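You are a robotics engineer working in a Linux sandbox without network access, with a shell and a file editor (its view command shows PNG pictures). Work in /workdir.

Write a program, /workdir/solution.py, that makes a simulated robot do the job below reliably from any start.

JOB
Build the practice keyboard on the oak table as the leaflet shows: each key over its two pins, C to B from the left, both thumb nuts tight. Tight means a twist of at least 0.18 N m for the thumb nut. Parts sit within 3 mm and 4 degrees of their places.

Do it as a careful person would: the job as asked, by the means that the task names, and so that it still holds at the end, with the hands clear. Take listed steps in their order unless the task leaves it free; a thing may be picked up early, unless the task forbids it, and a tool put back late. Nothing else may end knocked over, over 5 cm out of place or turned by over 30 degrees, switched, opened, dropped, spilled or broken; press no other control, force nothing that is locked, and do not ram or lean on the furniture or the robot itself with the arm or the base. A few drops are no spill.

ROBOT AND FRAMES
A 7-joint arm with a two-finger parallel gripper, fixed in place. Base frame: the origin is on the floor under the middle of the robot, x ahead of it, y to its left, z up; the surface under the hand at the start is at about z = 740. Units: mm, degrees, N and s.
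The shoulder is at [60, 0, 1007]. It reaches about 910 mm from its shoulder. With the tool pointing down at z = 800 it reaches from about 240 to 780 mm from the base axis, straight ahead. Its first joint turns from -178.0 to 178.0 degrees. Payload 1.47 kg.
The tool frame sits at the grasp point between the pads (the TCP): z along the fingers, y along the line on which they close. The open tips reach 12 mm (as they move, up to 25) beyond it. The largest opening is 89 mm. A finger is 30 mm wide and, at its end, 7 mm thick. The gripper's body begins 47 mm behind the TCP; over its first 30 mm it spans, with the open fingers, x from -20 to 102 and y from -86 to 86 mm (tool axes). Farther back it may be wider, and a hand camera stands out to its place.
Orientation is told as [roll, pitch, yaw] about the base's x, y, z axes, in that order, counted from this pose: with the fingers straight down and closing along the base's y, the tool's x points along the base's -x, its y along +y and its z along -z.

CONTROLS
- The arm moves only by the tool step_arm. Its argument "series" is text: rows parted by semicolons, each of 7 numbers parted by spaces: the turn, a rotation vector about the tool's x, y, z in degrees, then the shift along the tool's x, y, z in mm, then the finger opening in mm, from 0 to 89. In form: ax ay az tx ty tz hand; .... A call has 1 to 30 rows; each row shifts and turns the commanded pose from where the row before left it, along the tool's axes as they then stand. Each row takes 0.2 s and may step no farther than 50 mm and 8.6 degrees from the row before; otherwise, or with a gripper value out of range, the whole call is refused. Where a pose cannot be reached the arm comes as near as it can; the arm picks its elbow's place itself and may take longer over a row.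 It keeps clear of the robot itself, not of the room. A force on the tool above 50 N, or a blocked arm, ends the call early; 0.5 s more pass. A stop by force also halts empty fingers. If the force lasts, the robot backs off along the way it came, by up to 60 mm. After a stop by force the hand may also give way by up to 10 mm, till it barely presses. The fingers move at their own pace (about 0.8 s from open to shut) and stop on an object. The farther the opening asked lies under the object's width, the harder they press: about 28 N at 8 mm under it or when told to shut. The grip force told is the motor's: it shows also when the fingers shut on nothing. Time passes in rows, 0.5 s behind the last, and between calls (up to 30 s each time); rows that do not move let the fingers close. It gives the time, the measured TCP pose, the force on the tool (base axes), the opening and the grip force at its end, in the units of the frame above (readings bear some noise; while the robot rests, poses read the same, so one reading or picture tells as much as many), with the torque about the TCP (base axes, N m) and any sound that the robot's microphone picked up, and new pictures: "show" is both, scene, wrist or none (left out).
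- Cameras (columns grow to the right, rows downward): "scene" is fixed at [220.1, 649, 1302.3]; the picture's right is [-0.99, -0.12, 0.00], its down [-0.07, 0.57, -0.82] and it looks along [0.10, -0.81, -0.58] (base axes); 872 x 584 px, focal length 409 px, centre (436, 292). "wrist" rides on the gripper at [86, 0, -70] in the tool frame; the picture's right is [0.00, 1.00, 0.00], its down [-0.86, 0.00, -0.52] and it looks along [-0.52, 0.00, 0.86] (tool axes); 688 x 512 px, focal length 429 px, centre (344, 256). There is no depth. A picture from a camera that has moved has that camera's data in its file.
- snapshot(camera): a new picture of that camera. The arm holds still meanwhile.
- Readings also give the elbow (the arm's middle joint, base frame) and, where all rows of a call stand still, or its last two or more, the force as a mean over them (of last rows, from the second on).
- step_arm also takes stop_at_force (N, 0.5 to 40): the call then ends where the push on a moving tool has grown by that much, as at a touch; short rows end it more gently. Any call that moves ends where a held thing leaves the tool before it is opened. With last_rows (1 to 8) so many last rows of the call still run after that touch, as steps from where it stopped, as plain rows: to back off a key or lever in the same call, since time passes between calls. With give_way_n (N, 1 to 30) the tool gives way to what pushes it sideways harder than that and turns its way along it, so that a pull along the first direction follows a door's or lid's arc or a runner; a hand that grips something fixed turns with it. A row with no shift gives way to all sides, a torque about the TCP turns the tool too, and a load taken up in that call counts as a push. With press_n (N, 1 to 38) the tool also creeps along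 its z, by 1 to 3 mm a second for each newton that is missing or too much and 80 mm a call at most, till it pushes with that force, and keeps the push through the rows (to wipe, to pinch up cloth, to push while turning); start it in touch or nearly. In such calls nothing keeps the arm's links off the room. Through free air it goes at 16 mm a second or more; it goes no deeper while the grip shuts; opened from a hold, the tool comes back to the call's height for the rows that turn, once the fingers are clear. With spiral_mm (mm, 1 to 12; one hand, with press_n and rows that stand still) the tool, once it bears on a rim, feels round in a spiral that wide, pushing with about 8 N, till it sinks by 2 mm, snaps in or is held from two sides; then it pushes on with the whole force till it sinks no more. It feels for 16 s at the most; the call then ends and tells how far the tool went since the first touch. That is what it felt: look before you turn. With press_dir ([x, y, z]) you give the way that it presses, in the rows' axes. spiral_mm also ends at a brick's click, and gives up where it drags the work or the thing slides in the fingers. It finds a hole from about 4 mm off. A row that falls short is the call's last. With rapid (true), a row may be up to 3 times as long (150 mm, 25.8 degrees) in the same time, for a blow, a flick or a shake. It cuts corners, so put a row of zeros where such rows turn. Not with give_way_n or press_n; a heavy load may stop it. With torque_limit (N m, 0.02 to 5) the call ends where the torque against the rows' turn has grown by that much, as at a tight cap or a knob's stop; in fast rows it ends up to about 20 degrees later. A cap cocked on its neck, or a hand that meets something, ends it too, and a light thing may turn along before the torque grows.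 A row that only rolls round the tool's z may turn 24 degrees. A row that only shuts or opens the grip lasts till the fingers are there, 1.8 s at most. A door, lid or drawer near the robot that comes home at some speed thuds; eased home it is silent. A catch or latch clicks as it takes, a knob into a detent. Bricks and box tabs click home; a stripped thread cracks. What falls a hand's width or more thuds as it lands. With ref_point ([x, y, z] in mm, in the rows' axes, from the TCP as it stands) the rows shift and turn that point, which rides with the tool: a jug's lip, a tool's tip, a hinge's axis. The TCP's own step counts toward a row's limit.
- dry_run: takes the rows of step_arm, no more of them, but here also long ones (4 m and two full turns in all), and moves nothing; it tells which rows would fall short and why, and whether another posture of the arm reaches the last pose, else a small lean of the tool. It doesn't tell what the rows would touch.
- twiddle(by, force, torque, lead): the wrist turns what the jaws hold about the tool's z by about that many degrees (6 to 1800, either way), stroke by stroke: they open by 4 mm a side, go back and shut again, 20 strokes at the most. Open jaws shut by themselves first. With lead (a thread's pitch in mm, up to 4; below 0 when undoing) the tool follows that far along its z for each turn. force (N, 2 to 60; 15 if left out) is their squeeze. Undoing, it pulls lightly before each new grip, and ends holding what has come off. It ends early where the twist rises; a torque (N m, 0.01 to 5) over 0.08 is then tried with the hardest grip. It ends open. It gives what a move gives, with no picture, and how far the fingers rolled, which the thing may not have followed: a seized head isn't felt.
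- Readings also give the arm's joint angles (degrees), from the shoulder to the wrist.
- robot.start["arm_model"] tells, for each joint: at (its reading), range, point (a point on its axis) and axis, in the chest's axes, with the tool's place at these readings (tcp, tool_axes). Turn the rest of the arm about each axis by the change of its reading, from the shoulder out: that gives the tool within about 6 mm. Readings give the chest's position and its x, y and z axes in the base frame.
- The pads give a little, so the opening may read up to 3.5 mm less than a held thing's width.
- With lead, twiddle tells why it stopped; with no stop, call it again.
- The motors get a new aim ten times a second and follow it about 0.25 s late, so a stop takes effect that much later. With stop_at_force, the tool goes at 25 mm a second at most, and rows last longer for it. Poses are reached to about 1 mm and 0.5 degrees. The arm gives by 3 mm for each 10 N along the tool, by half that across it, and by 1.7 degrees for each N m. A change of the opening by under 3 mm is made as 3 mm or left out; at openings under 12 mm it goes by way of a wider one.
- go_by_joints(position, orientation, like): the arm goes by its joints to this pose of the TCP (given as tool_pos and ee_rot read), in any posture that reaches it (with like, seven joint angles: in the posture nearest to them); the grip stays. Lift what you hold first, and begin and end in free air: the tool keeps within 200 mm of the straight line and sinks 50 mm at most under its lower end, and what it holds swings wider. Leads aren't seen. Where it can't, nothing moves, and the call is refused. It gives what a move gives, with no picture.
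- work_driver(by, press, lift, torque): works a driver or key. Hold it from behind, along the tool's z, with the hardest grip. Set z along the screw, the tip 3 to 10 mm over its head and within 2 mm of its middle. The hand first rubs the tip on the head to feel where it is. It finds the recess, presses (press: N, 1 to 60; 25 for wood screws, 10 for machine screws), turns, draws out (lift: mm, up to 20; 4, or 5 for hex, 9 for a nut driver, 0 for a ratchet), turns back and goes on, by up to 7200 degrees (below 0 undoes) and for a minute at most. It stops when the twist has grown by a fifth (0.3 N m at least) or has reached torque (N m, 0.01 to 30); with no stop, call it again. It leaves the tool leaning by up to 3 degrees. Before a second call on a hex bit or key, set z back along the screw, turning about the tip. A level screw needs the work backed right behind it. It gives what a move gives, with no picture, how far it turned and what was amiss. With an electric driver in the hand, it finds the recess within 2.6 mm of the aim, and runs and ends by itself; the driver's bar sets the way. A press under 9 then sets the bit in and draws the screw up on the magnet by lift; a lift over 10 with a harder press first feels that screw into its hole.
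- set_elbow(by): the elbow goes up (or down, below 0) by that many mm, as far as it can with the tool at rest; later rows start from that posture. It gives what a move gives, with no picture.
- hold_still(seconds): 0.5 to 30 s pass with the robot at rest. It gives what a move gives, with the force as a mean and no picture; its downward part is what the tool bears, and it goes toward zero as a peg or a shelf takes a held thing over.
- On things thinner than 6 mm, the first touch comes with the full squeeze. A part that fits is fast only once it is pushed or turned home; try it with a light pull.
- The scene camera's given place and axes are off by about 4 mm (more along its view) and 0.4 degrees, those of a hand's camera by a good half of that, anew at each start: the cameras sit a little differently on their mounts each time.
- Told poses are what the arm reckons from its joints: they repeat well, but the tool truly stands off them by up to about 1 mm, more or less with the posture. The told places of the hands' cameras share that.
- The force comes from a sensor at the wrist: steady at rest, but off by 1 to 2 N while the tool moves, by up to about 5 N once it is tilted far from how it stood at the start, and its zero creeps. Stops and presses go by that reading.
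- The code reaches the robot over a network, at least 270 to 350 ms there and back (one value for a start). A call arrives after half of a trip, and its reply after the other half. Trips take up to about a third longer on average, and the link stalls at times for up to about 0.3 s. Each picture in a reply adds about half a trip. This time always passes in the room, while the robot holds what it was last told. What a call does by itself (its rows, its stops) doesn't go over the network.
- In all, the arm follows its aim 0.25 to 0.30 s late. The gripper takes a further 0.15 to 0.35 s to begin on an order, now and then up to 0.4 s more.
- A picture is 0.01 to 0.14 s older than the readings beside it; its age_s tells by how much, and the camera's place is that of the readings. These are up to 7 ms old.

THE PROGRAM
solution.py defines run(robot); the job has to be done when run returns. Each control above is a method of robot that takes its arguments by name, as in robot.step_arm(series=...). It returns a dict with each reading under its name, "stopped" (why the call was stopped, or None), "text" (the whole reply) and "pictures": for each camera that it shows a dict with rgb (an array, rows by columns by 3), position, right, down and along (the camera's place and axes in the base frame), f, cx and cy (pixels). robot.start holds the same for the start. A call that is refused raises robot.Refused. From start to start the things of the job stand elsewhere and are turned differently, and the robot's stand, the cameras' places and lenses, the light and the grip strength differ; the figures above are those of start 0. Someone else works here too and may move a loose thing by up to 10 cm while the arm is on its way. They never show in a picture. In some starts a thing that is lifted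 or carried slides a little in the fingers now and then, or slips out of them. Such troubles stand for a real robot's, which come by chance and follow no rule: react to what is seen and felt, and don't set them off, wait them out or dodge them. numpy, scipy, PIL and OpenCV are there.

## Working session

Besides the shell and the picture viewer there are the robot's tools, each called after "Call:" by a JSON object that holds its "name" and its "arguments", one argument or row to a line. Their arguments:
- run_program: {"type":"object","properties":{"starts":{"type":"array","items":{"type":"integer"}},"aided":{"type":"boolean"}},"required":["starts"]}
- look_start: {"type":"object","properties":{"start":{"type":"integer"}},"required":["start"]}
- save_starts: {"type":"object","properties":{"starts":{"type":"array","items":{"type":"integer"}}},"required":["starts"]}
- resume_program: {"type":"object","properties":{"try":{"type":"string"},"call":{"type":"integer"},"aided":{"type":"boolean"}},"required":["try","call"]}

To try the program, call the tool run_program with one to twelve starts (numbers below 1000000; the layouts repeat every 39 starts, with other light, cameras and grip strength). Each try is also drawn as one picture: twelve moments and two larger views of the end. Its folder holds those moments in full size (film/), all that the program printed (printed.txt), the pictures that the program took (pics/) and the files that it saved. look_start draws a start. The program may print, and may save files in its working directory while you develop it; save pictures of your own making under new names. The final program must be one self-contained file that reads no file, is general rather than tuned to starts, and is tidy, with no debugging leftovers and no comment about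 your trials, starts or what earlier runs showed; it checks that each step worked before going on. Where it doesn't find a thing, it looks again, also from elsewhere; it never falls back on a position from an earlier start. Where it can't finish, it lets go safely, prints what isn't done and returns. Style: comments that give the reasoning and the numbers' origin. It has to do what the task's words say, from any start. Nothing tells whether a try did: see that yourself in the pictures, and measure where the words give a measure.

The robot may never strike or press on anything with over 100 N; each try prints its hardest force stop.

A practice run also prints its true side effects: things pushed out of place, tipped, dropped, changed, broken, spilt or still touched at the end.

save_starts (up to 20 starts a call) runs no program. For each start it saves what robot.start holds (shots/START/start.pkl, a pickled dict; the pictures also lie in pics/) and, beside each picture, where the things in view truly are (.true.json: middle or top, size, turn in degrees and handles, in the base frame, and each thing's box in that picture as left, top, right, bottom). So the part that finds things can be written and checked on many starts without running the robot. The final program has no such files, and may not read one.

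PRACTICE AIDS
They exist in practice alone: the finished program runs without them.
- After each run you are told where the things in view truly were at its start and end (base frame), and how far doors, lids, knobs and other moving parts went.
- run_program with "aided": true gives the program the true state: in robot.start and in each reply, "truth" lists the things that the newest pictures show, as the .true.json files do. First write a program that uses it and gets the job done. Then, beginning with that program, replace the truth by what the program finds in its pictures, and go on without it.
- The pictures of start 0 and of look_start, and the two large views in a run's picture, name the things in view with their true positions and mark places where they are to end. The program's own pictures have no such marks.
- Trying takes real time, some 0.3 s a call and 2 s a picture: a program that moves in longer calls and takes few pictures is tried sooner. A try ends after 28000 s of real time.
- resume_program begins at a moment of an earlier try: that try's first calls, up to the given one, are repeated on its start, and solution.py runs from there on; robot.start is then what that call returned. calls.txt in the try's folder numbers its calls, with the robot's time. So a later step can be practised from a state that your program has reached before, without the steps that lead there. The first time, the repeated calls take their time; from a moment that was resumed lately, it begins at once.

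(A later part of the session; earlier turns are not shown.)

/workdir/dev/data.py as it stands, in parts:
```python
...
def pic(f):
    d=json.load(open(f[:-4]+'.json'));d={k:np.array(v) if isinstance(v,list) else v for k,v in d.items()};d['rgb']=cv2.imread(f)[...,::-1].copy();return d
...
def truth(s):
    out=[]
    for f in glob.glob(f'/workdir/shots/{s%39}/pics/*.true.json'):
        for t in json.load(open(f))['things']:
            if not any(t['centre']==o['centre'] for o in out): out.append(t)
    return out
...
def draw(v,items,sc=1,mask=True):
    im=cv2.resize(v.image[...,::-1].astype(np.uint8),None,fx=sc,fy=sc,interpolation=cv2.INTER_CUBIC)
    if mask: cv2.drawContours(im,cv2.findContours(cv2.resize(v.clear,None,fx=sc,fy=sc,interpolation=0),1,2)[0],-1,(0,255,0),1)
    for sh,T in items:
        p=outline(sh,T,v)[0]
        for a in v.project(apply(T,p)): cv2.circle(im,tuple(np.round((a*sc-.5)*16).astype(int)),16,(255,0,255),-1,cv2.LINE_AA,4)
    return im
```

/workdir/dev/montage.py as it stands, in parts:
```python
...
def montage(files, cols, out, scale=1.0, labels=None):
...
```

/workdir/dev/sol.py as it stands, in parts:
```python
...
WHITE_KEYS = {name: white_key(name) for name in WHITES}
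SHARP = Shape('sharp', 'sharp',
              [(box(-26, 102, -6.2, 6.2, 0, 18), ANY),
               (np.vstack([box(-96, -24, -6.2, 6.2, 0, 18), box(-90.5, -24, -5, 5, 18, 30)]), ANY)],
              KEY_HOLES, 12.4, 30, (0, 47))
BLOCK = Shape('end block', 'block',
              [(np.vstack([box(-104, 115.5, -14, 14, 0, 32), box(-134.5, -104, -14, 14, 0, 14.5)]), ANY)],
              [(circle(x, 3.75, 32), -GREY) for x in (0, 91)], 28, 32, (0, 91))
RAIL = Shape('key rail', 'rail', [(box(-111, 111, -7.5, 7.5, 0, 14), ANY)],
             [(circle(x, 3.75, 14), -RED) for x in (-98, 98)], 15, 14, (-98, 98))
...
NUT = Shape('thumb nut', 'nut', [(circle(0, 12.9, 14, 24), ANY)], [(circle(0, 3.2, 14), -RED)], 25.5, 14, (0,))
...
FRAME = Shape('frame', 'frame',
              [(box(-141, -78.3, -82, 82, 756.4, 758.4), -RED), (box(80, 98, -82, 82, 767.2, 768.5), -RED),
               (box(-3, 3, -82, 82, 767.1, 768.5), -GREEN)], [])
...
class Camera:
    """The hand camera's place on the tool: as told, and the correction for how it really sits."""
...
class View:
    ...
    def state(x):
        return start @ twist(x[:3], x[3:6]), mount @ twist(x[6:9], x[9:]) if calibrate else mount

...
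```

```bash
cd /workdir; ls view | head -80; ls runs/008_start1 runs/008_start1/film; cat runs/008_start1/printed.txt; sed 's/The joints allow.*//; s/the joints allow.*//' runs/008_start1/trace.txt | cut -c1-220 | sed -n '30,75p'
```

```text
m1.png
m2.png
runs/008_start1:
calls.txt
film
film.png
pics
printed.txt
solution.py
state.pkl
trace.txt

runs/008_start1/film:
00_0s.png
01_25s.png
02_55s.png
03_82s.png
04_106s.png
05_134s.png
06_176s.png
07_218s.png
08_273s.png
09_338s.png
10_444s.png
11_521s.png
no D key in reach
   mount [-0.49  1.34 -6.02] [ 0.2   -0.17   0.168]
   fit frame calibrate<survey (1.29 1.95 0.91 | -0.23 -0.06 0.06) moved [0.6  0.48 0.06] [ 0.03 -0.04  0.  ] [[181, 181], [84, 84], [188, 172]]
   parts 17 key(306,164,93)0.97 C k(474,404,86)0.90 F k(535,416,90)0.86 sha(448,-130,-82)0.84 end(608,-153,83)0.84 sha(399,-144,-92)0.82 sha(322,-147,-97)0.76 end(542,-147,-88)0.73 D k(669,419,82)0.72 sha(493,-125,-90)0.
#29 t63  travel<take<install (-46.97 281.35 867.43 | 85.44 0.07 0.25) F -0.2 -0.2 -0.2 M 0.03 -0.04 -0.01 w 49.9 0.1 q 16 30 33 98 -19 57 -29 
#30 snapshot look<take<install view 14
   fit C key confirm<take<install (-45.00 306.77 738.80 | 85.60 0.07 0.05) moved [0.05 0.23 0.  ] [-0.    0.    0.03] [[102, 102], [53, 38], [14, 14], [20, 20]]
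#31 t66  line<take<install (-46.74 281.28 801.63 | 85.44 0.07 0.35) F -0.2 -0.2 -0.7 M 0.03 -0.03 0.0 w 20.0 0.1 q 17 36 30 100 -22 49 -26 
#32 t68  line<lower<take (-46.87 281.95 771.93 | 85.44 0.07 0.25) F -0.3 -0.2 -0.3 M 0.03 -0.03 0.0 w 20.0 0.1 q 19 39 28 101 -24 46 -25 
#33 t70  grip<take<install (-46.97 281.95 772.03 | 85.94 0.06 0.25) F -0.2 0.0 -0.3 M 0.08 -0.06 -0.01 w 12.1 28.0 q 18 39 29 101 -24 46 -26 
#34 t72  line<take<install (-46.47 280.95 867.53 | 85.84 0.07 0.35) F -0.2 0.1 -1.0 M -0.06 -0.02 0.0 w 12.1 28.2 q 16 30 33 98 -18 57 -29 
#35 t76  travel<set_in<install (-25.57 75.03 867.93 | 0.14 0.06 0.04) F 0.0 0.2 -0.9 M -0.02 0.03 0.0 w 12.1 27.9 q 6 9 17 123 -3 47 26 
#36 t77  line<set_in<install (-25.30 75.49 836.73 | 0.24 0.06 0.04) F -0.1 0.1 -0.6 M -0.02 0.01 0.0 w 12.1 27.1 q 7 12 17 125 -5 42 27 
#37 snapshot look<measure<set_in view 15
   fit C key measure<set_in<install (-0.14 75.68 804.65 | 0.26 0.25 0.15) moved [-0.51  0.02  1.22] [ 0.03  0.3  -0.02] [[85, 85], [2, 2], [24, 24], [32, 32]]
#38 t79  line<settle<set_in (-25.01 75.59 827.93 | 0.25 -0.34 0.14) F 0.5 0.2 -0.8 M 0.01 0.06 0.01 w 12.1 28.0 q 7 13 17 125 -5 41 28 
#39 t80  line<settle<set_in (-25.61 74.79 828.33 | 0.25 -0.44 0.14) F -0.6 0.1 -0.5 M -0.02 -0.07 0.0 w 12.1 27.8 q 7 13 17 126 -5 40 28 
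#40 t82  line<lower<set_in (-25.42 74.68 819.83 | 0.25 -0.44 0.14) F -0.3 0.2 -0.8 M -0.02 -0.02 0.0 w 12.1 28.2 q 7 14 16 126 -6 39 28 
#41 t84  line<lower<set_in (-25.33 74.77 811.63 | 0.25 -0.44 0.14) F -0.1 0.1 -1.0 M -0.01 0.01 0.01 w 12.1 27.6 q 7 15 16 126 -7 38 28 
#42 t86  grip<set_in<install (-25.33 74.87 811.73 | 0.25 -0.44 0.14) F 0.0 0.1 -0.1 M -0.01 0.0 0.0 w 18.5 0.1 q 7 15 16 126 -7 38 28 
#43 t87  line<set_in<install (-26.07 75.13 871.43 | 0.25 -0.54 0.14) F 0.0 0.0 -0.4 M 0.0 0.01 0.0 w 18.5 0.0 q 7 8 17 124 -3 47 26 
   !! TROUBLE no D key in reach install
#44 t91  travel<take<install (-210.65 308.71 867.86 | 86.34 0.06 -0.05) F -0.2 -0.2 -0.5 M 0.02 -0.03 0.0 w 50.4 0.1 q 20 15 40 119 -13 49 -17 
#45 snapshot look<take<install view 16
   fit E key confirm<take<install (-208.42 334.37 738.93 | 86.13 0.06 0.05) moved [-0.36 -0.55  0.  ] [0.   0.   0.07] [[102, 102], [53, 46], [14, 14], [20, 20]]
#46 t93  line<take<install (-210.41 308.14 801.86 | 86.24 0.06 0.05) F 0.0 -0.1 0.1 M 0.02 -0.01 0.0 w 20.5 0.0 q 24 23 36 121 -20 41 -11 
#47 t96  line<lower<take (-209.94 308.80 772.26 | 86.24 -0.04 -0.05) F -0.1 -0.1 -0.5 M 0.02 -0.02 0.0 w 20.5 0.0 q 26 27 33 121 -24 37 -9 
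#48 t98  grip<take<install (-209.84 308.70 772.36 | 86.24 -0.04 -0.05) F -0.1 0.1 -0.4 M 0.0 -0.02 -0.01 w 12.1 28.4 q 26 27 33 121 -24 37 -9 
#49 t100  line<take<install (-209.55 308.11 867.96 | 86.24 0.06 -0.05) F 0.1 -0.2 -0.9 M 0.0 0.02 0.0 w 12.1 28.0 q 21 15 40 119 -13 49 -17 
#50 t104  travel<set_in<install (-24.83 19.03 866.59 | 0.14 0.16 0.04) F -0.2 -0.1 -0.9 M 0.02 0.0 0.0 w 12.1 27.9 q 0 5 17 128 -2 46 19 
#51 t106  line<set_in<install (-25.56 19.20 836.99 | 0.24 0.16 0.04) F -0.1 0.0 -0.8 M 0.01 0.0 0.0 w 12.1 27.8 q 1 9 16 129 -3 41 20 
#52 snapshot look<measure<set_in view 17
   fit E key measure<set_in<install (0.15 19.68 804.49 | 0.30 0.44 0.16) moved [-0.14 -0.04  0.96] [0.02 0.37 0.03] [[87, 87], [2, 2], [24, 24], [32, 32]]
#53 t107  line<settle<set_in (-25.37 19.68 827.19 | 0.25 -0.54 0.24) F 0.1 -0.3 -0.8 M 0.04 0.05 0.0 w 12.1 27.9 q 1 9 16 130 -4 39 20 
#54 t108  line<settle<set_in (-25.77 18.49 828.19 | 0.25 -0.54 0.14) F 0.1 -0.2 -1.0 M 0.04 0.04 -0.01 w 12.1 27.9 q 1 9 16 130 -4 39 20 
#55 t109  line<settle<set_in (-25.56 18.89 829.49 | -0.25 -0.24 -0.26) F -0.2 0.0 -0.8 M 0.01 0.0 0.0 w 12.1 27.4 q 1 9 16 130 -4 40 21 
#56 t110  line<settle<set_in (-25.56 18.99 829.49 | -0.25 -0.24 -0.26) F -0.1 0.0 -0.8 M 0.0 0.01 0.0 w 12.1 27.9 q 1 9 16 130 -4 40 21 
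#57 t111  line<settle<set_in (-25.56 18.79 829.19 | 0.25 -0.44 0.14) F -0.1 -0.2 -0.9 M 0.03 0.0 0.0 w 12.1 27.9 q 1 9 16 130 -4 39 20 
#58 t112  line<settle<set_in (-26.76 19.29 828.69 | -0.25 -0.44 0.14) F -0.1 0.0 -1.1 M 0.0 0.01 0.0 w 12.1 27.5 q 1 9 16 130 -4 39 21 
#59 t113  line<settle<set_in (-25.36 18.49 829.49 | 0.15 -0.34 0.14) F -0.1 -0.1 -1.0 M 0.01 0.02 0.0 w 12.1 28.0 q 1 9 16 130 -4 39 20 
#60 t116  line<lower<set_in (-26.37 18.18 821.19 | 0.25 -0.34 0.14) F -0.4 -0.2 -0.8 M 0.03 -0.03 0.0 w 12.1 27.6 q 1 10 16 131 -4 38 20 
#61 t118  line<lower<set_in (-25.78 18.37 812.39 | 0.25 -0.34 0.14) F 0.0 -0.1 -0.9 M 0.01 0.04 0.0 w 12.1 28.1 q 1 11 16 131 -5 37 21 
#62 t119  grip<set_in<install (-25.88 18.37 812.19 | 0.25 -0.34 0.14) F -0.1 -0.1 -0.3 M 0.02 -0.01 0.0 w 18.5 0.1 q 1 11 16 131 -5 37 21 
#63 t121  line<set_in<install (-26.52 18.73 872.19 | 0.15 -0.34 0.14) F 0.0 0.0 -0.5 M 0.01 -0.01 0.0 w 18.5 0.1 q 1 4 16 128 -1 46 18 
#64 t124  travel<take<install (14.84 293.69 867.96 | 89.64 -0.04 0.16) F 0.0 -0.1 -0.1 M 0.03 -0.03 0.0 w 50.4 0.2 q 18 40 31 81 -22 64 -36 
#65 snapshot look<take<install view 18
   fit F key confirm<take<install (14.37 318.37 738.73 | 89.47 0.06 0.06) moved [-0.22  0.02  0.  ] [-0.    0.   -0.13] [[102, 102], [53, 42], [14, 14], [18, 18]]
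```

View /workdir/start0/pics/000_scene.png

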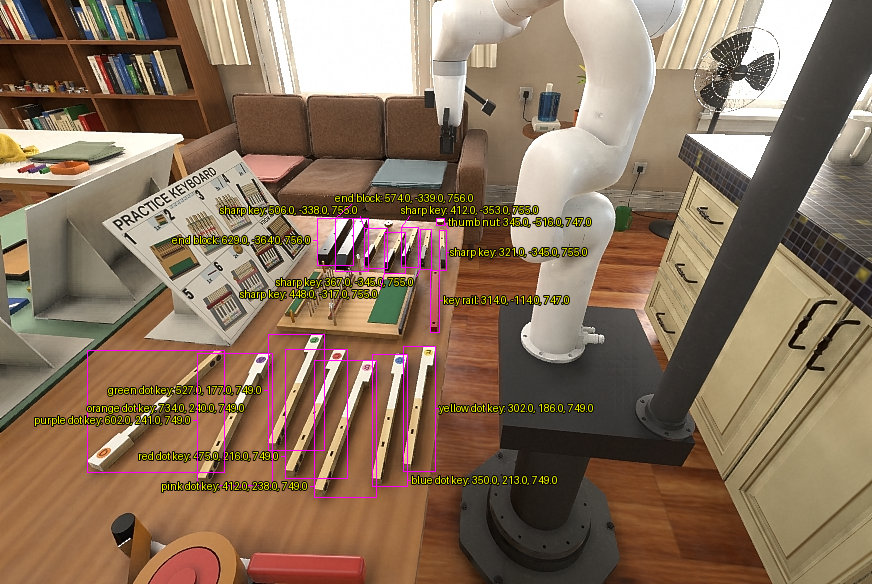

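```bash
cd /workdir; ls runs/004_start0/pics | grep png | tr '\n' ' '; echo; cat dev/montage.py; sed 's/The joints allow.*//; s/the joints allow.*//' runs/008_start1/trace.txt | cut -c1-200 | grep -n "block\|rail" | head -30; cat dev/far.py | head -40
```

```text
000_scene.png 000_wrist.png 002_wrist.png 005_wrist.png 007_wrist.png 010_wrist.png 012_wrist.png 014_wrist.png 017_wrist.png 019_wrist.png 022_wrist.png 
import sys, cv2, numpy as np
def montage(files, cols, out, scale=1.0, labels=None):
    ims=[cv2.imread(f) if isinstance(f,str) else f for f in files]
    ims=[cv2.resize(i,None,fx=scale,fy=scale,interpolation=cv2.INTER_AREA if scale<1 else cv2.INTER_CUBIC) for i in ims]
    h=max(i.shape[0] for i in ims); w=max(i.shape[1] for i in ims)
    rows=(len(ims)+cols-1)//cols
    M=np.zeros((rows*h,cols*w,3),np.uint8)
    for k,i in enumerate(ims):
        r,c=divmod(k,cols); M[r*h:r*h+i.shape[0],c*w:c*w+i.shape[1]]=i
        if labels: cv2.putText(M,str(labels[k]),(c*w+4,r*h+20),0,0.7,(0,255,255),2)
    cv2.imwrite(out,M)
import pickle
def load(run,n):
    import glob
    d=glob.glob(f'/workdir/runs/{run:03d}_*')[0]
    return pickle.load(open(f'{d}/{n}.pkl','rb'))
def bgr(p): return np.ascontiguousarray(p['rgb'][...,::-1])
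258:   fit end block confirm<take<install (87.83 -265.30 739.28 | 83.59 0.07 0.05) moved [-0.79 -0.06  0.  ] [-0.    0.    0.25] [[170, 152], [24, 17], [24, 24]]
266:   fit end block measure<set_in<install (-14.07 99.26 826.20 | -0.12 0.12 0.38) moved [-0.92  0.02  4.81] [-0.09  0.4  -0.11] [[94, 71], [24, 20], [24, 23]]
293:   fit end block confirm<take<install (20.75 -276.53 739.36 | -87.80 -0.06 -0.06) moved [-0.62 -0.43  0.  ] [-0.    0.    0.06] [[170, 150], [24, 17], [24, 21]]
301:   fit end block measure<set_in<install (-13.52 -98.36 824.50 | -0.10 -0.29 0.35) moved [0.81 0.07 1.34] [ 0.04 -0.32 -0.13] [[101, 88], [24, 20], [24, 22]]
312:   fit key rail confirm<take<install (-214.39 43.54 739.25 | 92.46 0.06 0.06) moved [-0.32 -0.2   0.  ] [-0.   -0.   -0.04] [[145, 145], [24, 24], [24, 22]]
320:   fit key rail measure<set_in<install (-15.53 -0.52 822.82 | 89.86 -0.73 0.04) moved [ 0.12  0.02 -0.92] [-0.   -0.51 -0.03] [[111, 100], [0, 0], [24, 16]]
321:   fit key rail measure<set_in<install (-15.54 -3.79 822.75 | 89.85 -0.68 0.04) moved [ 2.84  0.02 -0.98] [ 0.   -0.46 -0.04] [[109, 99], [0, 0], [24, 4]]
322:   fit key rail measure<set_in<install (-15.52 3.67 822.78 | 89.86 -0.62 0.03) moved [-1.69  0.02 -0.97] [-0.01 -0.4  -0.03] [[113, 103], [0, 0], [24, 4]]
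323:   fit key rail measure<set_in<install (-15.56 -10.39 822.75 | 89.87 -0.54 0.05) moved [ 2.25  0.03 -0.95] [ 0.01 -0.32 -0.02] [[118, 99], [0, 0], [24, 0]]
324:   fit key rail measure<set_in<install (-15.50 11.48 822.84 | 89.86 -0.73 0.04) moved [ 0.12  0.01 -0.95] [-0.   -0.52 -0.03] [[120, 110], [0, 0], [4, 0]]
exec(open('lib0.py').read())
import json
from m2 import *
v=[fixed(load(4,'v%d'%i)['pictures']['wrist']) for i in range(6)]
fl=lambda u,w:(688-u,512-w)
print('BL',tri([(v[0],*fl(209,165)),(v[1],*fl(155,502)),(v[5],*fl(279,472))]).round(1))
print('BR',onz(v[0],*fl(669,171),745).round(1))
print('left edge',tri([(v[1],*fl(162,97)),(v[3],*fl(306,11))]).round(1),tri([(v[1],*fl(163,302)),(v[3],*fl(306,280)),(v[5],*fl(297,168))]).round(1))
a=tri([(v[0],*fl(209,165)),(v[1],*fl(155,502)),(v[5],*fl(279,472))]);b=tri([(v[1],*fl(162,97)),(v[3],*fl(306,11))]);c=onz(v[0],*fl(669,171),a[2])
n=np.cross(b-a,c-a);n/=np.linalg.norm(n);print(n,np.linalg.norm(c-a))
for uv in (fl(400,45),fl(650,45)):
    d=ray(v[1],*uv);print('top',(v[1]['position']+d*((a-v[1]['position'])@n)/(d@n)).round())
d=pickle.load(open('../shots/0/start.pkl','rb'));K=Kin(d)
def ok(g,h,L,s):
    R=tool_R(h,L,s);p=np.array([*g,750])-R[:,2]*24;q=K.ik(p+[0,0,0],R)
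    return q is not None and q[3]>45 and K.ik(p+[0,0,30],R) is not None
for s in (6,9,11,13,14,15,17,18,26,33,36,27,35):
    t=json.load(open(f'../shots/{s}/pics/000_scene.true.json'))['things']
    for x in t:
        c=np.array(x['centre'][:2]);h=x['yaw']+90
        if np.hypot(c[0]-60,c[1])<750: continue
        if abs(wrap(h-bearing(c)))>90: h+=180
        a=np.array([np.cos(np.radians(h)),np.sin(np.radians(h))]);g=c-a*108;sg=np.sign(wrap(bearing(g)-h))
        r1=next(((sd,L) for sd in range(0,41,5) for L in (0,15,30,45,55) if ok(g,h,L,sg*sd) or ok(g,h,L,-sg*sd)),None)
        r2=next(((al,L) for al in range(0,81,5) for L in (0,15,30,45,55) if ok(g,h+sg*al,L,0)),None)
        print(s,x['name'],round(np.hypot(g[0]-60,g[1])),'psi',round(wrap(bearing(g)-h)),'side,lean',r1,'misalign,lean',r2)
```

View /workdir/runs/008_start1/film.png

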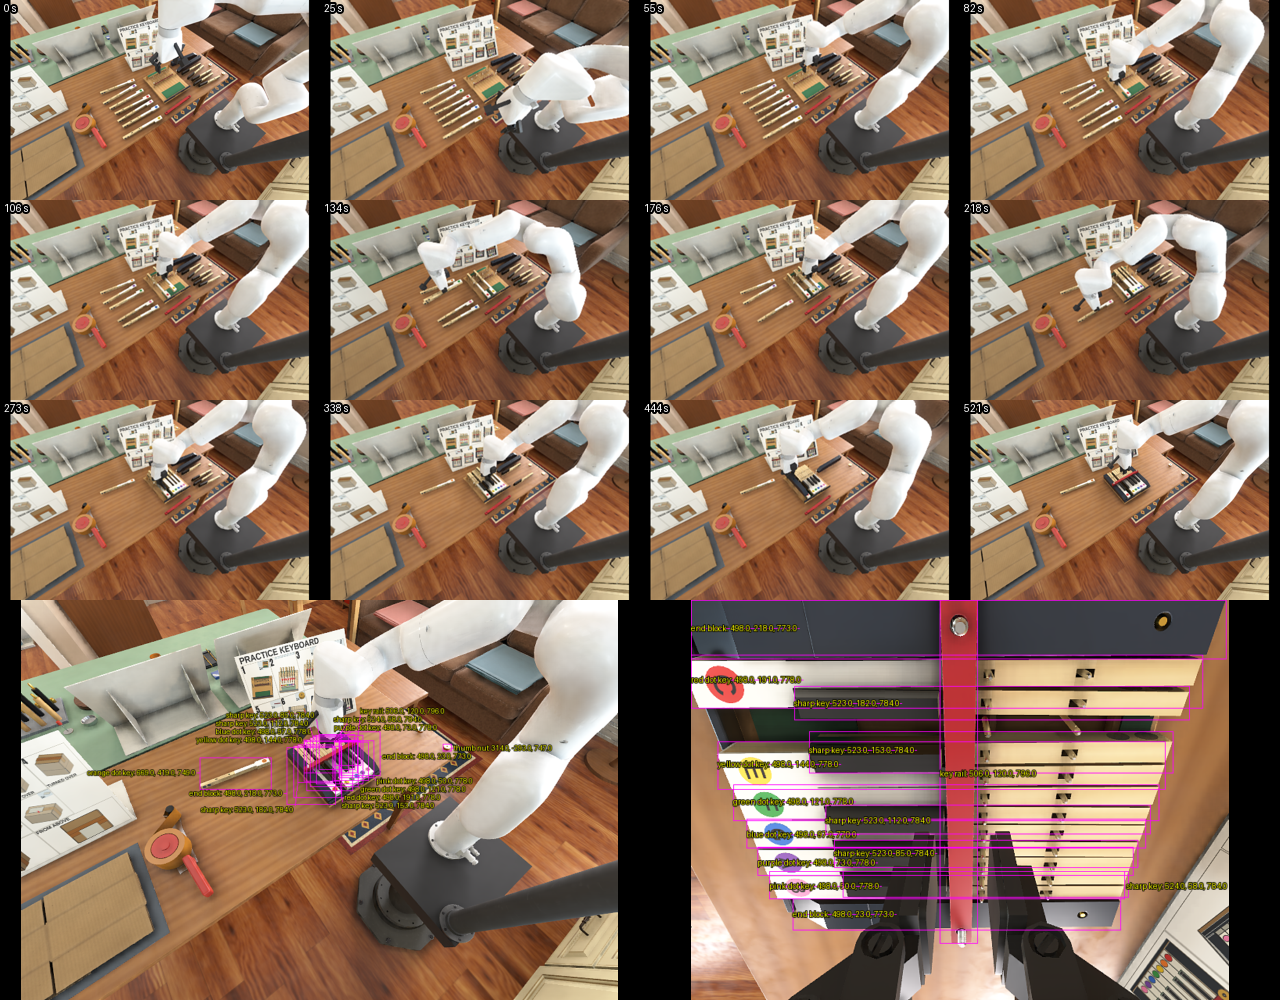

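```bash
cd /workdir/dev; python -c "
import cv2,glob
from montage import *
fs=sorted(glob.glob('/workdir/runs/004_start0/pics/*wrist.png'))[1:7]
montage([cv2.imread(f)[::-1,::-1].copy() for f in fs],3,'/workdir/view/m1.png',0.6,labels=range(6))
"; sed 's/The joints allow.*//; s/the joints allow.*//' ../runs/008_start1/trace.txt | cut -c1-200 | sed -n '257,335p' | grep -v "settle" | sed 's/<install//'
```

```text
#230 snapshot look<take view 36
   fit end block confirm<take (87.83 -265.30 739.28 | 83.59 0.07 0.05) moved [-0.79 -0.06  0.  ] [-0.    0.    0.25] [[170, 152], [24, 17], [24, 24]]
#231 t411  line<take (93.87 -227.56 799.54 | 83.34 -0.33 -0.05) F -0.1 0.0 0.0 M 0.0 -0.01 -0.01 w 35.2 0.1 q -25 31 15 104 -10 45 -87 
#232 t413  line<lower<take (93.35 -227.38 780.64 | 83.34 -0.33 -0.05) F 0.1 0.3 -0.2 M -0.05 0.02 -0.01 w 35.2 0.0 q -24 33 15 105 -11 43 -86 
#233 t415  grip<take (93.35 -227.38 780.94 | 83.34 -0.43 -0.05) F 0.0 0.3 0.0 M -0.18 0.04 -0.02 w 27.9 27.5 q -24 33 15 105 -11 43 -86 
#234 t417  line<take (92.85 -227.48 876.94 | 83.34 -0.53 -0.05) F -0.4 0.0 -1.6 M 0.06 -0.06 -0.01 w 27.9 28.3 q -26 23 17 101 -7 55 -89 
#235 t420  travel<set_in (23.96 99.09 878.96 | -0.05 -0.14 0.44) F -0.3 0.1 -1.9 M -0.01 -0.09 -0.01 w 27.9 27.9 q 10 17 15 110 -5 52 27 
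#236 t422  line<set_in (24.65 99.08 867.56 | -0.05 -0.24 0.34) F 0.0 0.1 -1.6 M -0.01 -0.05 -0.01 w 27.9 27.4 q 10 18 14 111 -5 50 28 
#237 snapshot look<measure<set_in view 37
   fit end block measure<set_in (-14.07 99.26 826.20 | -0.12 0.12 0.38) moved [-0.92  0.02  4.81] [-0.09  0.4  -0.11] [[94, 71], [24, 20], [24, 23]]
#242 t429  line<lower<set_in (24.13 98.36 848.06 | -0.05 -0.34 0.04) F -0.2 -0.1 -1.4 M 0.0 -0.08 -0.01 w 27.9 28.7 q 11 20 14 112 -6 48 28 
#243 t430  line<lower<set_in (23.63 98.26 843.86 | -0.05 -0.24 0.04) F -0.1 -0.4 -0.1 M 0.0 -0.02 0.0 w 27.9 28.3 q 11 20 14 112 -6 47 29  stopped in row 5: the force on the tool changed by as much as
#251 t440  line<lower<set_in (23.74 99.87 855.26 | 0.45 -0.64 -0.06) F -0.5 0.0 0.2 M -0.03 -0.03 -0.01 w 27.9 27.6 q 11 19 14 112 -6 48 28  stopped in row 4: the force on the tool changed by as much 
#258 t448  line<lower<set_in (23.93 97.46 847.26 | -0.05 -0.24 -0.16) F -0.1 -0.1 -1.3 M 0.01 -0.06 -0.01 w 27.9 28.2 q 11 20 14 112 -6 48 29 
#259 t453  line<lower<set_in (24.29 97.52 811.66 | -0.05 -0.34 -0.16) F -0.1 -0.3 -1.3 M 0.04 -0.07 0.0 w 27.9 27.6 q 11 23 13 113 -8 43 29 
#260 t455  grip<set_in (24.09 97.52 811.36 | -0.05 -0.34 -0.16) F -0.2 -0.1 -0.2 M 0.02 -0.02 -0.01 w 33.2 0.0 q 11 23 13 113 -8 43 29 
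#261 t456  line<set_in (23.35 97.48 871.06 | 0.05 -0.34 -0.16) F -0.1 0.3 -0.2 M -0.05 -0.01 -0.02 w 33.2 0.0 q 11 17 14 111 -5 51 28 
#262 t460  travel<take (22.06 -314.81 880.00 | -87.66 0.14 -0.16) F -0.2 0.1 -0.5 M -0.01 -0.02 -0.01 w 50.4 0.0 q -10 15 -12 112 4 52 62 
#263 snapshot look<take view 38
   fit end block confirm<take (20.75 -276.53 739.36 | -87.80 -0.06 -0.06) moved [-0.62 -0.43  0.  ] [-0.    0.    0.06] [[170, 150], [24, 17], [24, 21]]
#264 t462  line<take (21.49 -313.79 802.20 | -88.06 0.14 -0.16) F 0.1 -0.1 0.0 M 0.02 0.02 -0.01 w 35.2 0.1 q -11 23 -11 116 6 41 61 
#265 t465  line<lower<take (21.77 -313.91 784.30 | -88.06 0.14 -0.16) F -0.1 -0.1 -0.6 M 0.02 -0.01 -0.01 w 35.2 0.1 q -11 25 -10 116 7 39 60 
#266 t466  grip<take (21.57 -313.91 784.20 | -87.56 0.14 -0.16) F -0.3 -0.2 0.4 M 0.21 0.01 0.0 w 27.9 28.3 q -11 25 -10 116 7 39 60 
#267 t469  line<take (21.17 -313.70 880.00 | -87.56 0.04 -0.26) F -0.4 0.1 -1.5 M -0.07 -0.04 -0.02 w 27.9 27.3 q -10 15 -12 112 4 52 62 
#268 t472  travel<set_in (22.57 -98.40 880.47 | 0.14 0.16 0.24) F -0.2 -0.3 -1.5 M 0.04 -0.08 -0.01 w 27.9 27.8 q -1 8 4 121 0 50 2 
#269 t473  line<set_in (23.06 -98.62 868.47 | 0.04 0.16 0.24) F -0.1 0.1 -1.6 M -0.02 -0.06 -0.01 w 27.9 27.2 q -1 9 4 122 0 48 2 
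#270 snapshot look<measure<set_in view 39
   fit end block measure<set_in (-13.52 -98.36 824.50 | -0.10 -0.29 0.35) moved [0.81 0.07 1.34] [ 0.04 -0.32 -0.13] [[101, 88], [24, 20], [24, 22]]
#275 t480  line<lower<set_in (22.85 -97.74 851.57 | 0.34 0.36 0.14) F -0.4 0.1 -1.4 M 0.0 -0.09 -0.01 w 27.9 28.1 q -1 11 4 122 0 46 2 
#276 t485  line<lower<set_in (22.31 -97.88 812.67 | 0.34 0.36 0.14) F -0.2 0.0 -1.5 M -0.01 -0.07 -0.01 w 27.9 28.1 q -1 15 4 124 -1 40 3 
#277 t487  grip<set_in (22.51 -97.78 812.97 | 0.34 0.36 0.14) F -0.3 -0.1 -0.1 M 0.02 -0.03 -0.01 w 33.2 0.1 q -1 15 4 124 -1 40 3 
#278 t488  line<set_in (21.87 -97.51 873.67 | 0.34 0.36 0.14) F -0.3 -0.2 -0.1 M 0.03 -0.04 -0.02 w 33.2 0.0 q -1 9 4 121 0 49 2 
#279 t492  travel<take (-216.18 64.41 866.93 | 92.54 -0.14 0.16) F 0.0 0.2 -0.3 M -0.03 0.01 -0.01 w 50.4 0.1 q 20 -24 17 157 9 46 -63 
#280 snapshot look<take view 40
   fit key rail confirm<take (-214.39 43.54 739.25 | 92.46 0.06 0.06) moved [-0.32 -0.2   0.  ] [-0.   -0.   -0.04] [[145, 145], [24, 24], [24, 22]]
#281 t494  line<take (-216.05 63.24 804.43 | 92.44 -0.14 0.26) F -0.1 0.1 -0.5 M -0.02 -0.01 -0.02 w 22.4 0.1 q 19 -13 18 161 8 31 -62 
#282 t498  line<lower<take (-216.48 63.31 771.23 | 92.44 -0.14 0.16) F -0.1 0.1 -0.4 M -0.01 -0.01 -0.02 w 22.4 0.1 q 18 -5 19 162 5 23 -59 
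#283 t499  grip<take (-216.48 63.31 771.43 | 92.44 -0.14 0.16) F -0.1 0.1 0.2 M -0.02 -0.01 0.01 w 14.7 27.3 q 18 -5 19 162 5 23 -59 
#284 t502  line<take (-216.18 63.31 867.43 | 92.44 -0.14 0.16) F -0.1 0.1 -0.8 M 0.0 -0.01 -0.03 w 14.7 27.7 q 21 -24 16 157 9 46 -63 
#285 t504  travel<set_in (-14.73 19.22 866.18 | 89.84 -0.14 0.06) F -0.1 0.2 -0.8 M -0.02 0.0 -0.02 w 14.7 28.1 q 9 7 8 126 -1 46 -71 
#286 t505  line<set_in (-15.04 19.80 854.88 | 89.84 -0.14 0.06) F -0.3 0.3 -0.4 M -0.03 -0.03 -0.02 w 14.7 28.0 q 9 8 8 126 -1 45 -71 
#287 snapshot look<measure<set_in view 41
   fit key rail measure<set_in (-15.53 -0.52 822.82 | 89.86 -0.73 0.04) moved [ 0.12  0.02 -0.92] [-0.   -0.51 -0.03] [[111, 100], [0, 0], [24, 16]]
   fit key rail measure<set_in (-15.54 -3.79 822.75 | 89.85 -0.68 0.04) moved [ 2.84  0.02 -0.98] [ 0.   -0.46 -0.04] [[109, 99], [0, 0], [24, 4]]
   fit key rail measure<set_in (-15.52 3.67 822.78 | 89.86 -0.62 0.03) moved [-1.69  0.02 -0.97] [-0.01 -0.4  -0.03] [[113, 103], [0, 0], [24, 4]]
   fit key rail measure<set_in (-15.56 -10.39 822.75 | 89.87 -0.54 0.05) moved [ 2.25  0.03 -0.95] [ 0.01 -0.32 -0.02] [[118, 99], [0, 0], [24, 0]]
   fit key rail measure<set_in (-15.50 11.48 822.84 | 89.86 -0.73 0.04) moved [ 0.12  0.01 -0.95] [-0.   -0.52 -0.03] [[120, 110], [0, 0], [4, 0]]
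#295 t515  line<lower<set_in (-13.85 20.39 838.78 | 89.85 0.56 -0.04) F -0.1 0.0 -0.6 M 0.01 -0.01 -0.01 w 14.7 27.3 q 9 10 7 127 -2 42 -70 
#296 t518  line<lower<set_in (-14.27 19.67 823.88 | 89.85 0.56 -0.04) F -0.3 -0.2 -0.5 M 0.04 -0.02 -0.01 w 14.7 27.8 q 9 12 7 127 -3 40 -69 
#297 t520  grip<set_in (-14.27 19.77 824.08 | 89.85 0.56 -0.04) F -0.2 -0.1 -0.3 M 0.02 -0.01 -0.02 w 20.0 0.0 q 9 11 7 127 -3 40 -69 
#298 t521  line<set_in (-13.91 20.13 884.48 | 89.85 0.46 -0.14) F -0.4 0.0 -0.3 M 0.0 -0.04 -0.02 w 20.0 0.1 q 9 5 8 124 -1 49 -71 
```

View /workdir/view/m1.png

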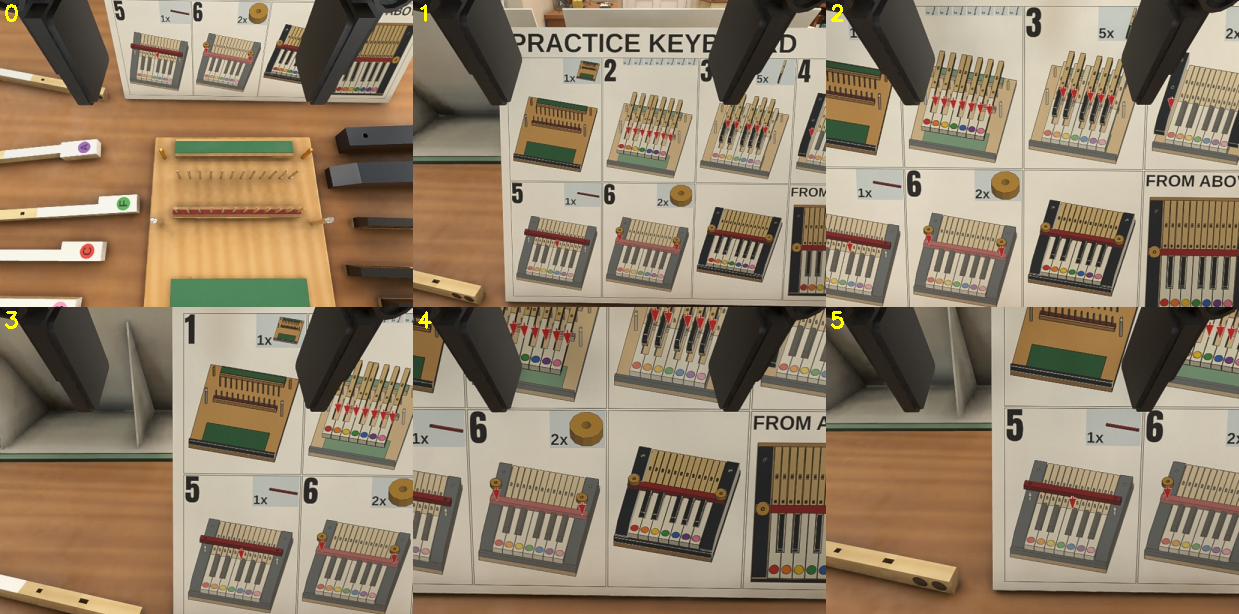

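```bash
cd /workdir/dev; cat > st.py <<'E'
import pickle,glob,numpy as np,cv2
from data import *
from montage import montage
SH={s.name:s for s in [*WHITE_KEYS.values(),SHARP,BLOCK,RAIL,NUT,FRAME]}
def load(run,s):
    d=f'/workdir/runs/{run:03d}_start{s}';S=pickle.load(open(d+'/state.pkl','rb'))
    cam=Camera.__new__(Camera);cam.__dict__.update(S['cam'])
    P=[pic(f) for f in sorted(glob.glob(d+'/pics/*wrist.png'))];P=P[len(P)-len(S['views']):]
    V=[]
    for p,(told,op,label,fits) in zip(P,S['views']):
        v=View(p,op,cam);v.label=label;v.fits=fits;V.append(v)
    return S,V
E
python -c "
from st import *
S,V=load(8,1)
ims=[]
for k in (17,27,37,41):
    v=V[k];n,T=v.fits[0];print(k,v.label,n)
    ims.append(draw(v,[(SH[n],T)],2)[:800,380:1000])
montage(ims,4,'/workdir/view/m1.png',0.8)
"
```

```text
17 measure E key
27 measure sharp
37 measure end block
41 measure key rail
```

View /workdir/view/m1.png

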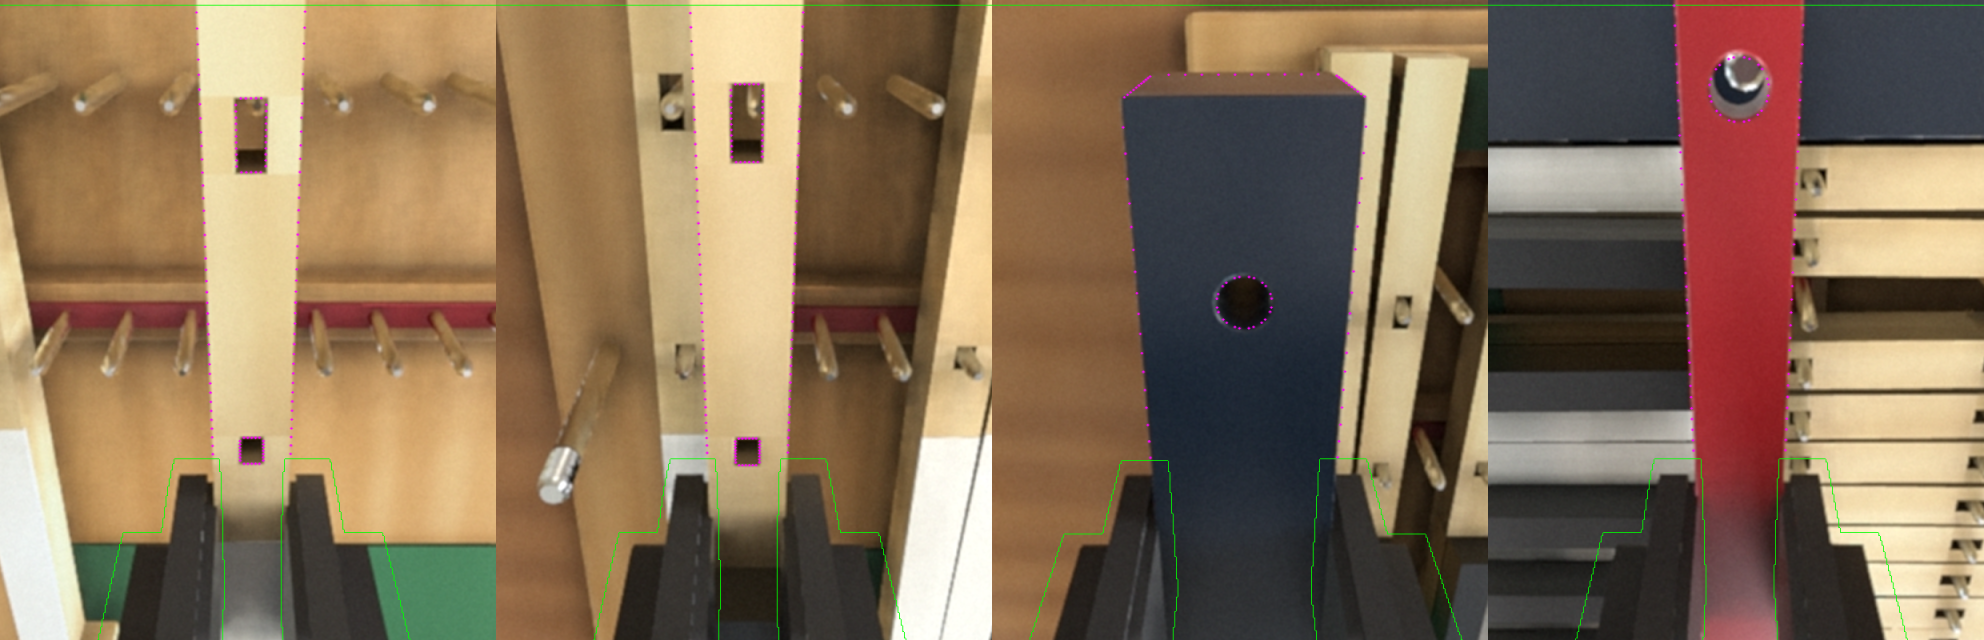

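```bash
cd /workdir/dev; sed 's/The joints allow.*//; s/the joints allow.*//' ../runs/008_start1/trace.txt | grep "grip<take\|measure<set_in<install (" | sed 's/<install//' | cut -c1-150 | head -26; python -c "
from data import *
for t in truth(1): print(t['name'],t['centre'],t['size'])
" | sort | uniq | awk 'NR%2==1'
```

```text
#33 t70  grip<take (-46.97 281.95 772.03 | 85.94 0.06 0.25) F -0.2 0.0 -0.3 M 0.08 -0.06 -0.01 w 12.1 28.0 q 18 39 29 101 -24 46 -26 
   fit C key measure<set_in (-0.14 75.68 804.65 | 0.26 0.25 0.15) moved [-0.51  0.02  1.22] [ 0.03  0.3  -0.02] [[85, 85], [2, 2], [24, 24], [32, 32]]
#48 t98  grip<take (-209.84 308.70 772.36 | 86.24 -0.04 -0.05) F -0.1 0.1 -0.4 M 0.0 -0.02 -0.01 w 12.1 28.4 q 26 27 33 121 -24 37 -9 
   fit E key measure<set_in (0.15 19.68 804.49 | 0.30 0.44 0.16) moved [-0.14 -0.04  0.96] [0.02 0.37 0.03] [[87, 87], [2, 2], [24, 24], [32, 32]]
#68 t132  grip<take (14.54 293.39 771.76 | 89.64 -0.04 0.16) F 0.0 0.3 -0.2 M -0.07 0.0 -0.01 w 12.1 27.7 q 19 48 28 84 -25 53 -34 
   fit F key measure<set_in (-0.44 6.63 804.27 | 0.22 0.11 0.26) moved [-0.83  0.02  1.29] [ 0.01  0.39 -0.04] [[89, 87], [2, 2], [24, 24], [32, 32]]
#83 t160  grip<take (-146.17 280.54 770.83 | 87.44 -0.04 -0.05) F 0.2 0.2 -0.2 M -0.01 0.02 -0.01 w 12.3 27.9 q 21 28 31 118 -24 38 -18 
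   fit G key measure<set_in (-0.29 -20.29 804.60 | 0.31 0.35 0.41) moved [-0.78 -0.04  2.47] [ 0.03  0.41 -0.02] [[84, 84], [2, 2], [24, 24], [32, 32]
#100 t190  grip<take (80.06 313.02 771.37 | 92.24 -0.14 0.06) F -0.3 0.0 0.2 M -0.07 0.0 -0.01 w 12.3 28.0 q 24 62 26 58 -26 64 -42 
   fit A key measure<set_in (-1.43 -47.08 803.90 | 0.18 0.09 0.24) moved [-2.05 -0.02  1.67] [-0.    0.36 -0.02] [[82, 82], [1, 1], [24, 24], [32, 32]
#119 t223  grip<take (-91.56 289.59 771.07 | 90.94 -0.04 0.06) F -0.1 0.1 -0.3 M -0.03 -0.04 -0.02 w 12.3 27.9 q 19 35 31 107 -26 43 -25 
   fit B key measure<set_in (-0.45 -73.49 804.28 | 0.50 0.22 0.27) moved [-1.29 -0.05  2.41] [ 0.01  0.4  -0.01] [[94, 94], [0, 0], [24, 24], [32, 32]
#139 t256  grip<take (-75.95 -220.33 769.70 | -81.36 0.05 0.24) F -0.2 0.0 -0.1 M 0.02 -0.04 0.0 w 12.3 27.5 q -18 9 3 144 0 26 67 
   fit sharp measure<set_in (2.27 62.61 806.67 | 0.14 -0.28 0.52) moved [1.87 0.   4.02] [-0.   -0.02  0.01] [[88, 88], [44, 40], [28, 28], [38, 38]]
#159 t289  grip<take (-119.87 -233.69 769.55 | -92.06 0.34 0.25) F 0.1 -0.1 -0.1 M 0.0 -0.01 0.0 w 12.3 27.5 q -23 3 5 152 0 24 73 
   fit sharp measure<set_in (3.98 34.94 806.86 | -0.14 -1.05 0.32) moved [2.74 0.06 4.34] [ 0.02 -0.92  0.01] [[88, 88], [45, 37], [28, 28], [38, 38]]
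#179 t322  grip<take (-194.27 -237.61 769.63 | -96.76 -0.07 0.15) F 0.0 0.1 -0.2 M -0.02 -0.02 0.0 w 12.3 28.4 q -31 -7 8 165 3 22 70 
   fit sharp measure<set_in (3.24 -6.22 806.53 | -0.02 -0.10 0.36) moved [1.84 0.06 3.85] [-0.    0.31 -0.06] [[89, 87], [41, 37], [28, 28], [38, 32]]
#196 t352  grip<take (-27.55 -215.77 769.84 | -89.86 0.14 0.14) F -0.2 0.0 -0.2 M 0.0 -0.05 0.0 w 12.3 27.6 q -18 15 5 134 -2 29 79 
   fit sharp measure<set_in (2.35 -33.28 806.27 | -0.05 -0.75 0.25) moved [1.82 0.03 3.84] [ 0.   -0.37 -0.02] [[88, 85], [45, 42], [28, 28], [38, 38]
#216 t386  grip<take (-156.35 -215.45 769.27 | -90.06 0.44 0.14) F 0.2 -0.2 -0.1 M 0.06 0.03 -0.02 w 12.3 27.9 q -27 -2 10 159 2 22 70 
   fit sharp measure<set_in (3.47 -61.05 807.16 | -0.20 -0.81 0.43) moved [ 1.95 -0.02  4.82] [ 0.03 -0.41 -0.07] [[90, 89], [42, 40], [28, 28], [38, 
#233 t415  grip<take (93.35 -227.38 780.94 | 83.34 -0.43 -0.05) F 0.0 0.3 0.0 M -0.18 0.04 -0.02 w 27.9 27.5 q -24 33 15 105 -11 43 -86 
   fit end block measure<set_in (-14.07 99.26 826.20 | -0.12 0.12 0.38) moved [-0.92  0.02  4.81] [-0.09  0.4  -0.11] [[94, 71], [24, 20], [24, 23]]
#266 t466  grip<take (21.57 -313.91 784.20 | -87.56 0.14 -0.16) F -0.3 -0.2 0.4 M 0.21 0.01 0.0 w 27.9 28.3 q -11 25 -10 116 7 39 60 
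   fit end block measure<set_in (-13.52 -98.36 824.50 | -0.10 -0.29 0.35) moved [0.81 0.07 1.34] [ 0.04 -0.32 -0.13] [[101, 88], [24, 20], [24, 22]]
blue dot key [376.0, 403.0, 749.0] [22.0, 250.0, 18.0]
end block [608.0, -153.0, 756.0] [28.0, 250.0, 32.0]
key rail [307.0, 164.0, 747.0] [222.0, 15.0, 14.0]
pink dot key [424.0, 412.0, 749.0] [22.0, 250.0, 18.0]
red dot key [479.0, 404.0, 749.0] [22.0, 250.0, 18.0]
sharp key [363.0, -126.0, 755.0] [12.0, 198.0, 30.0]
sharp key [447.0, -131.0, 755.0] [12.0, 198.0, 30.0]
thumb nut [314.0, -293.0, 747.0] [26.0, 26.0, 14.0]
```

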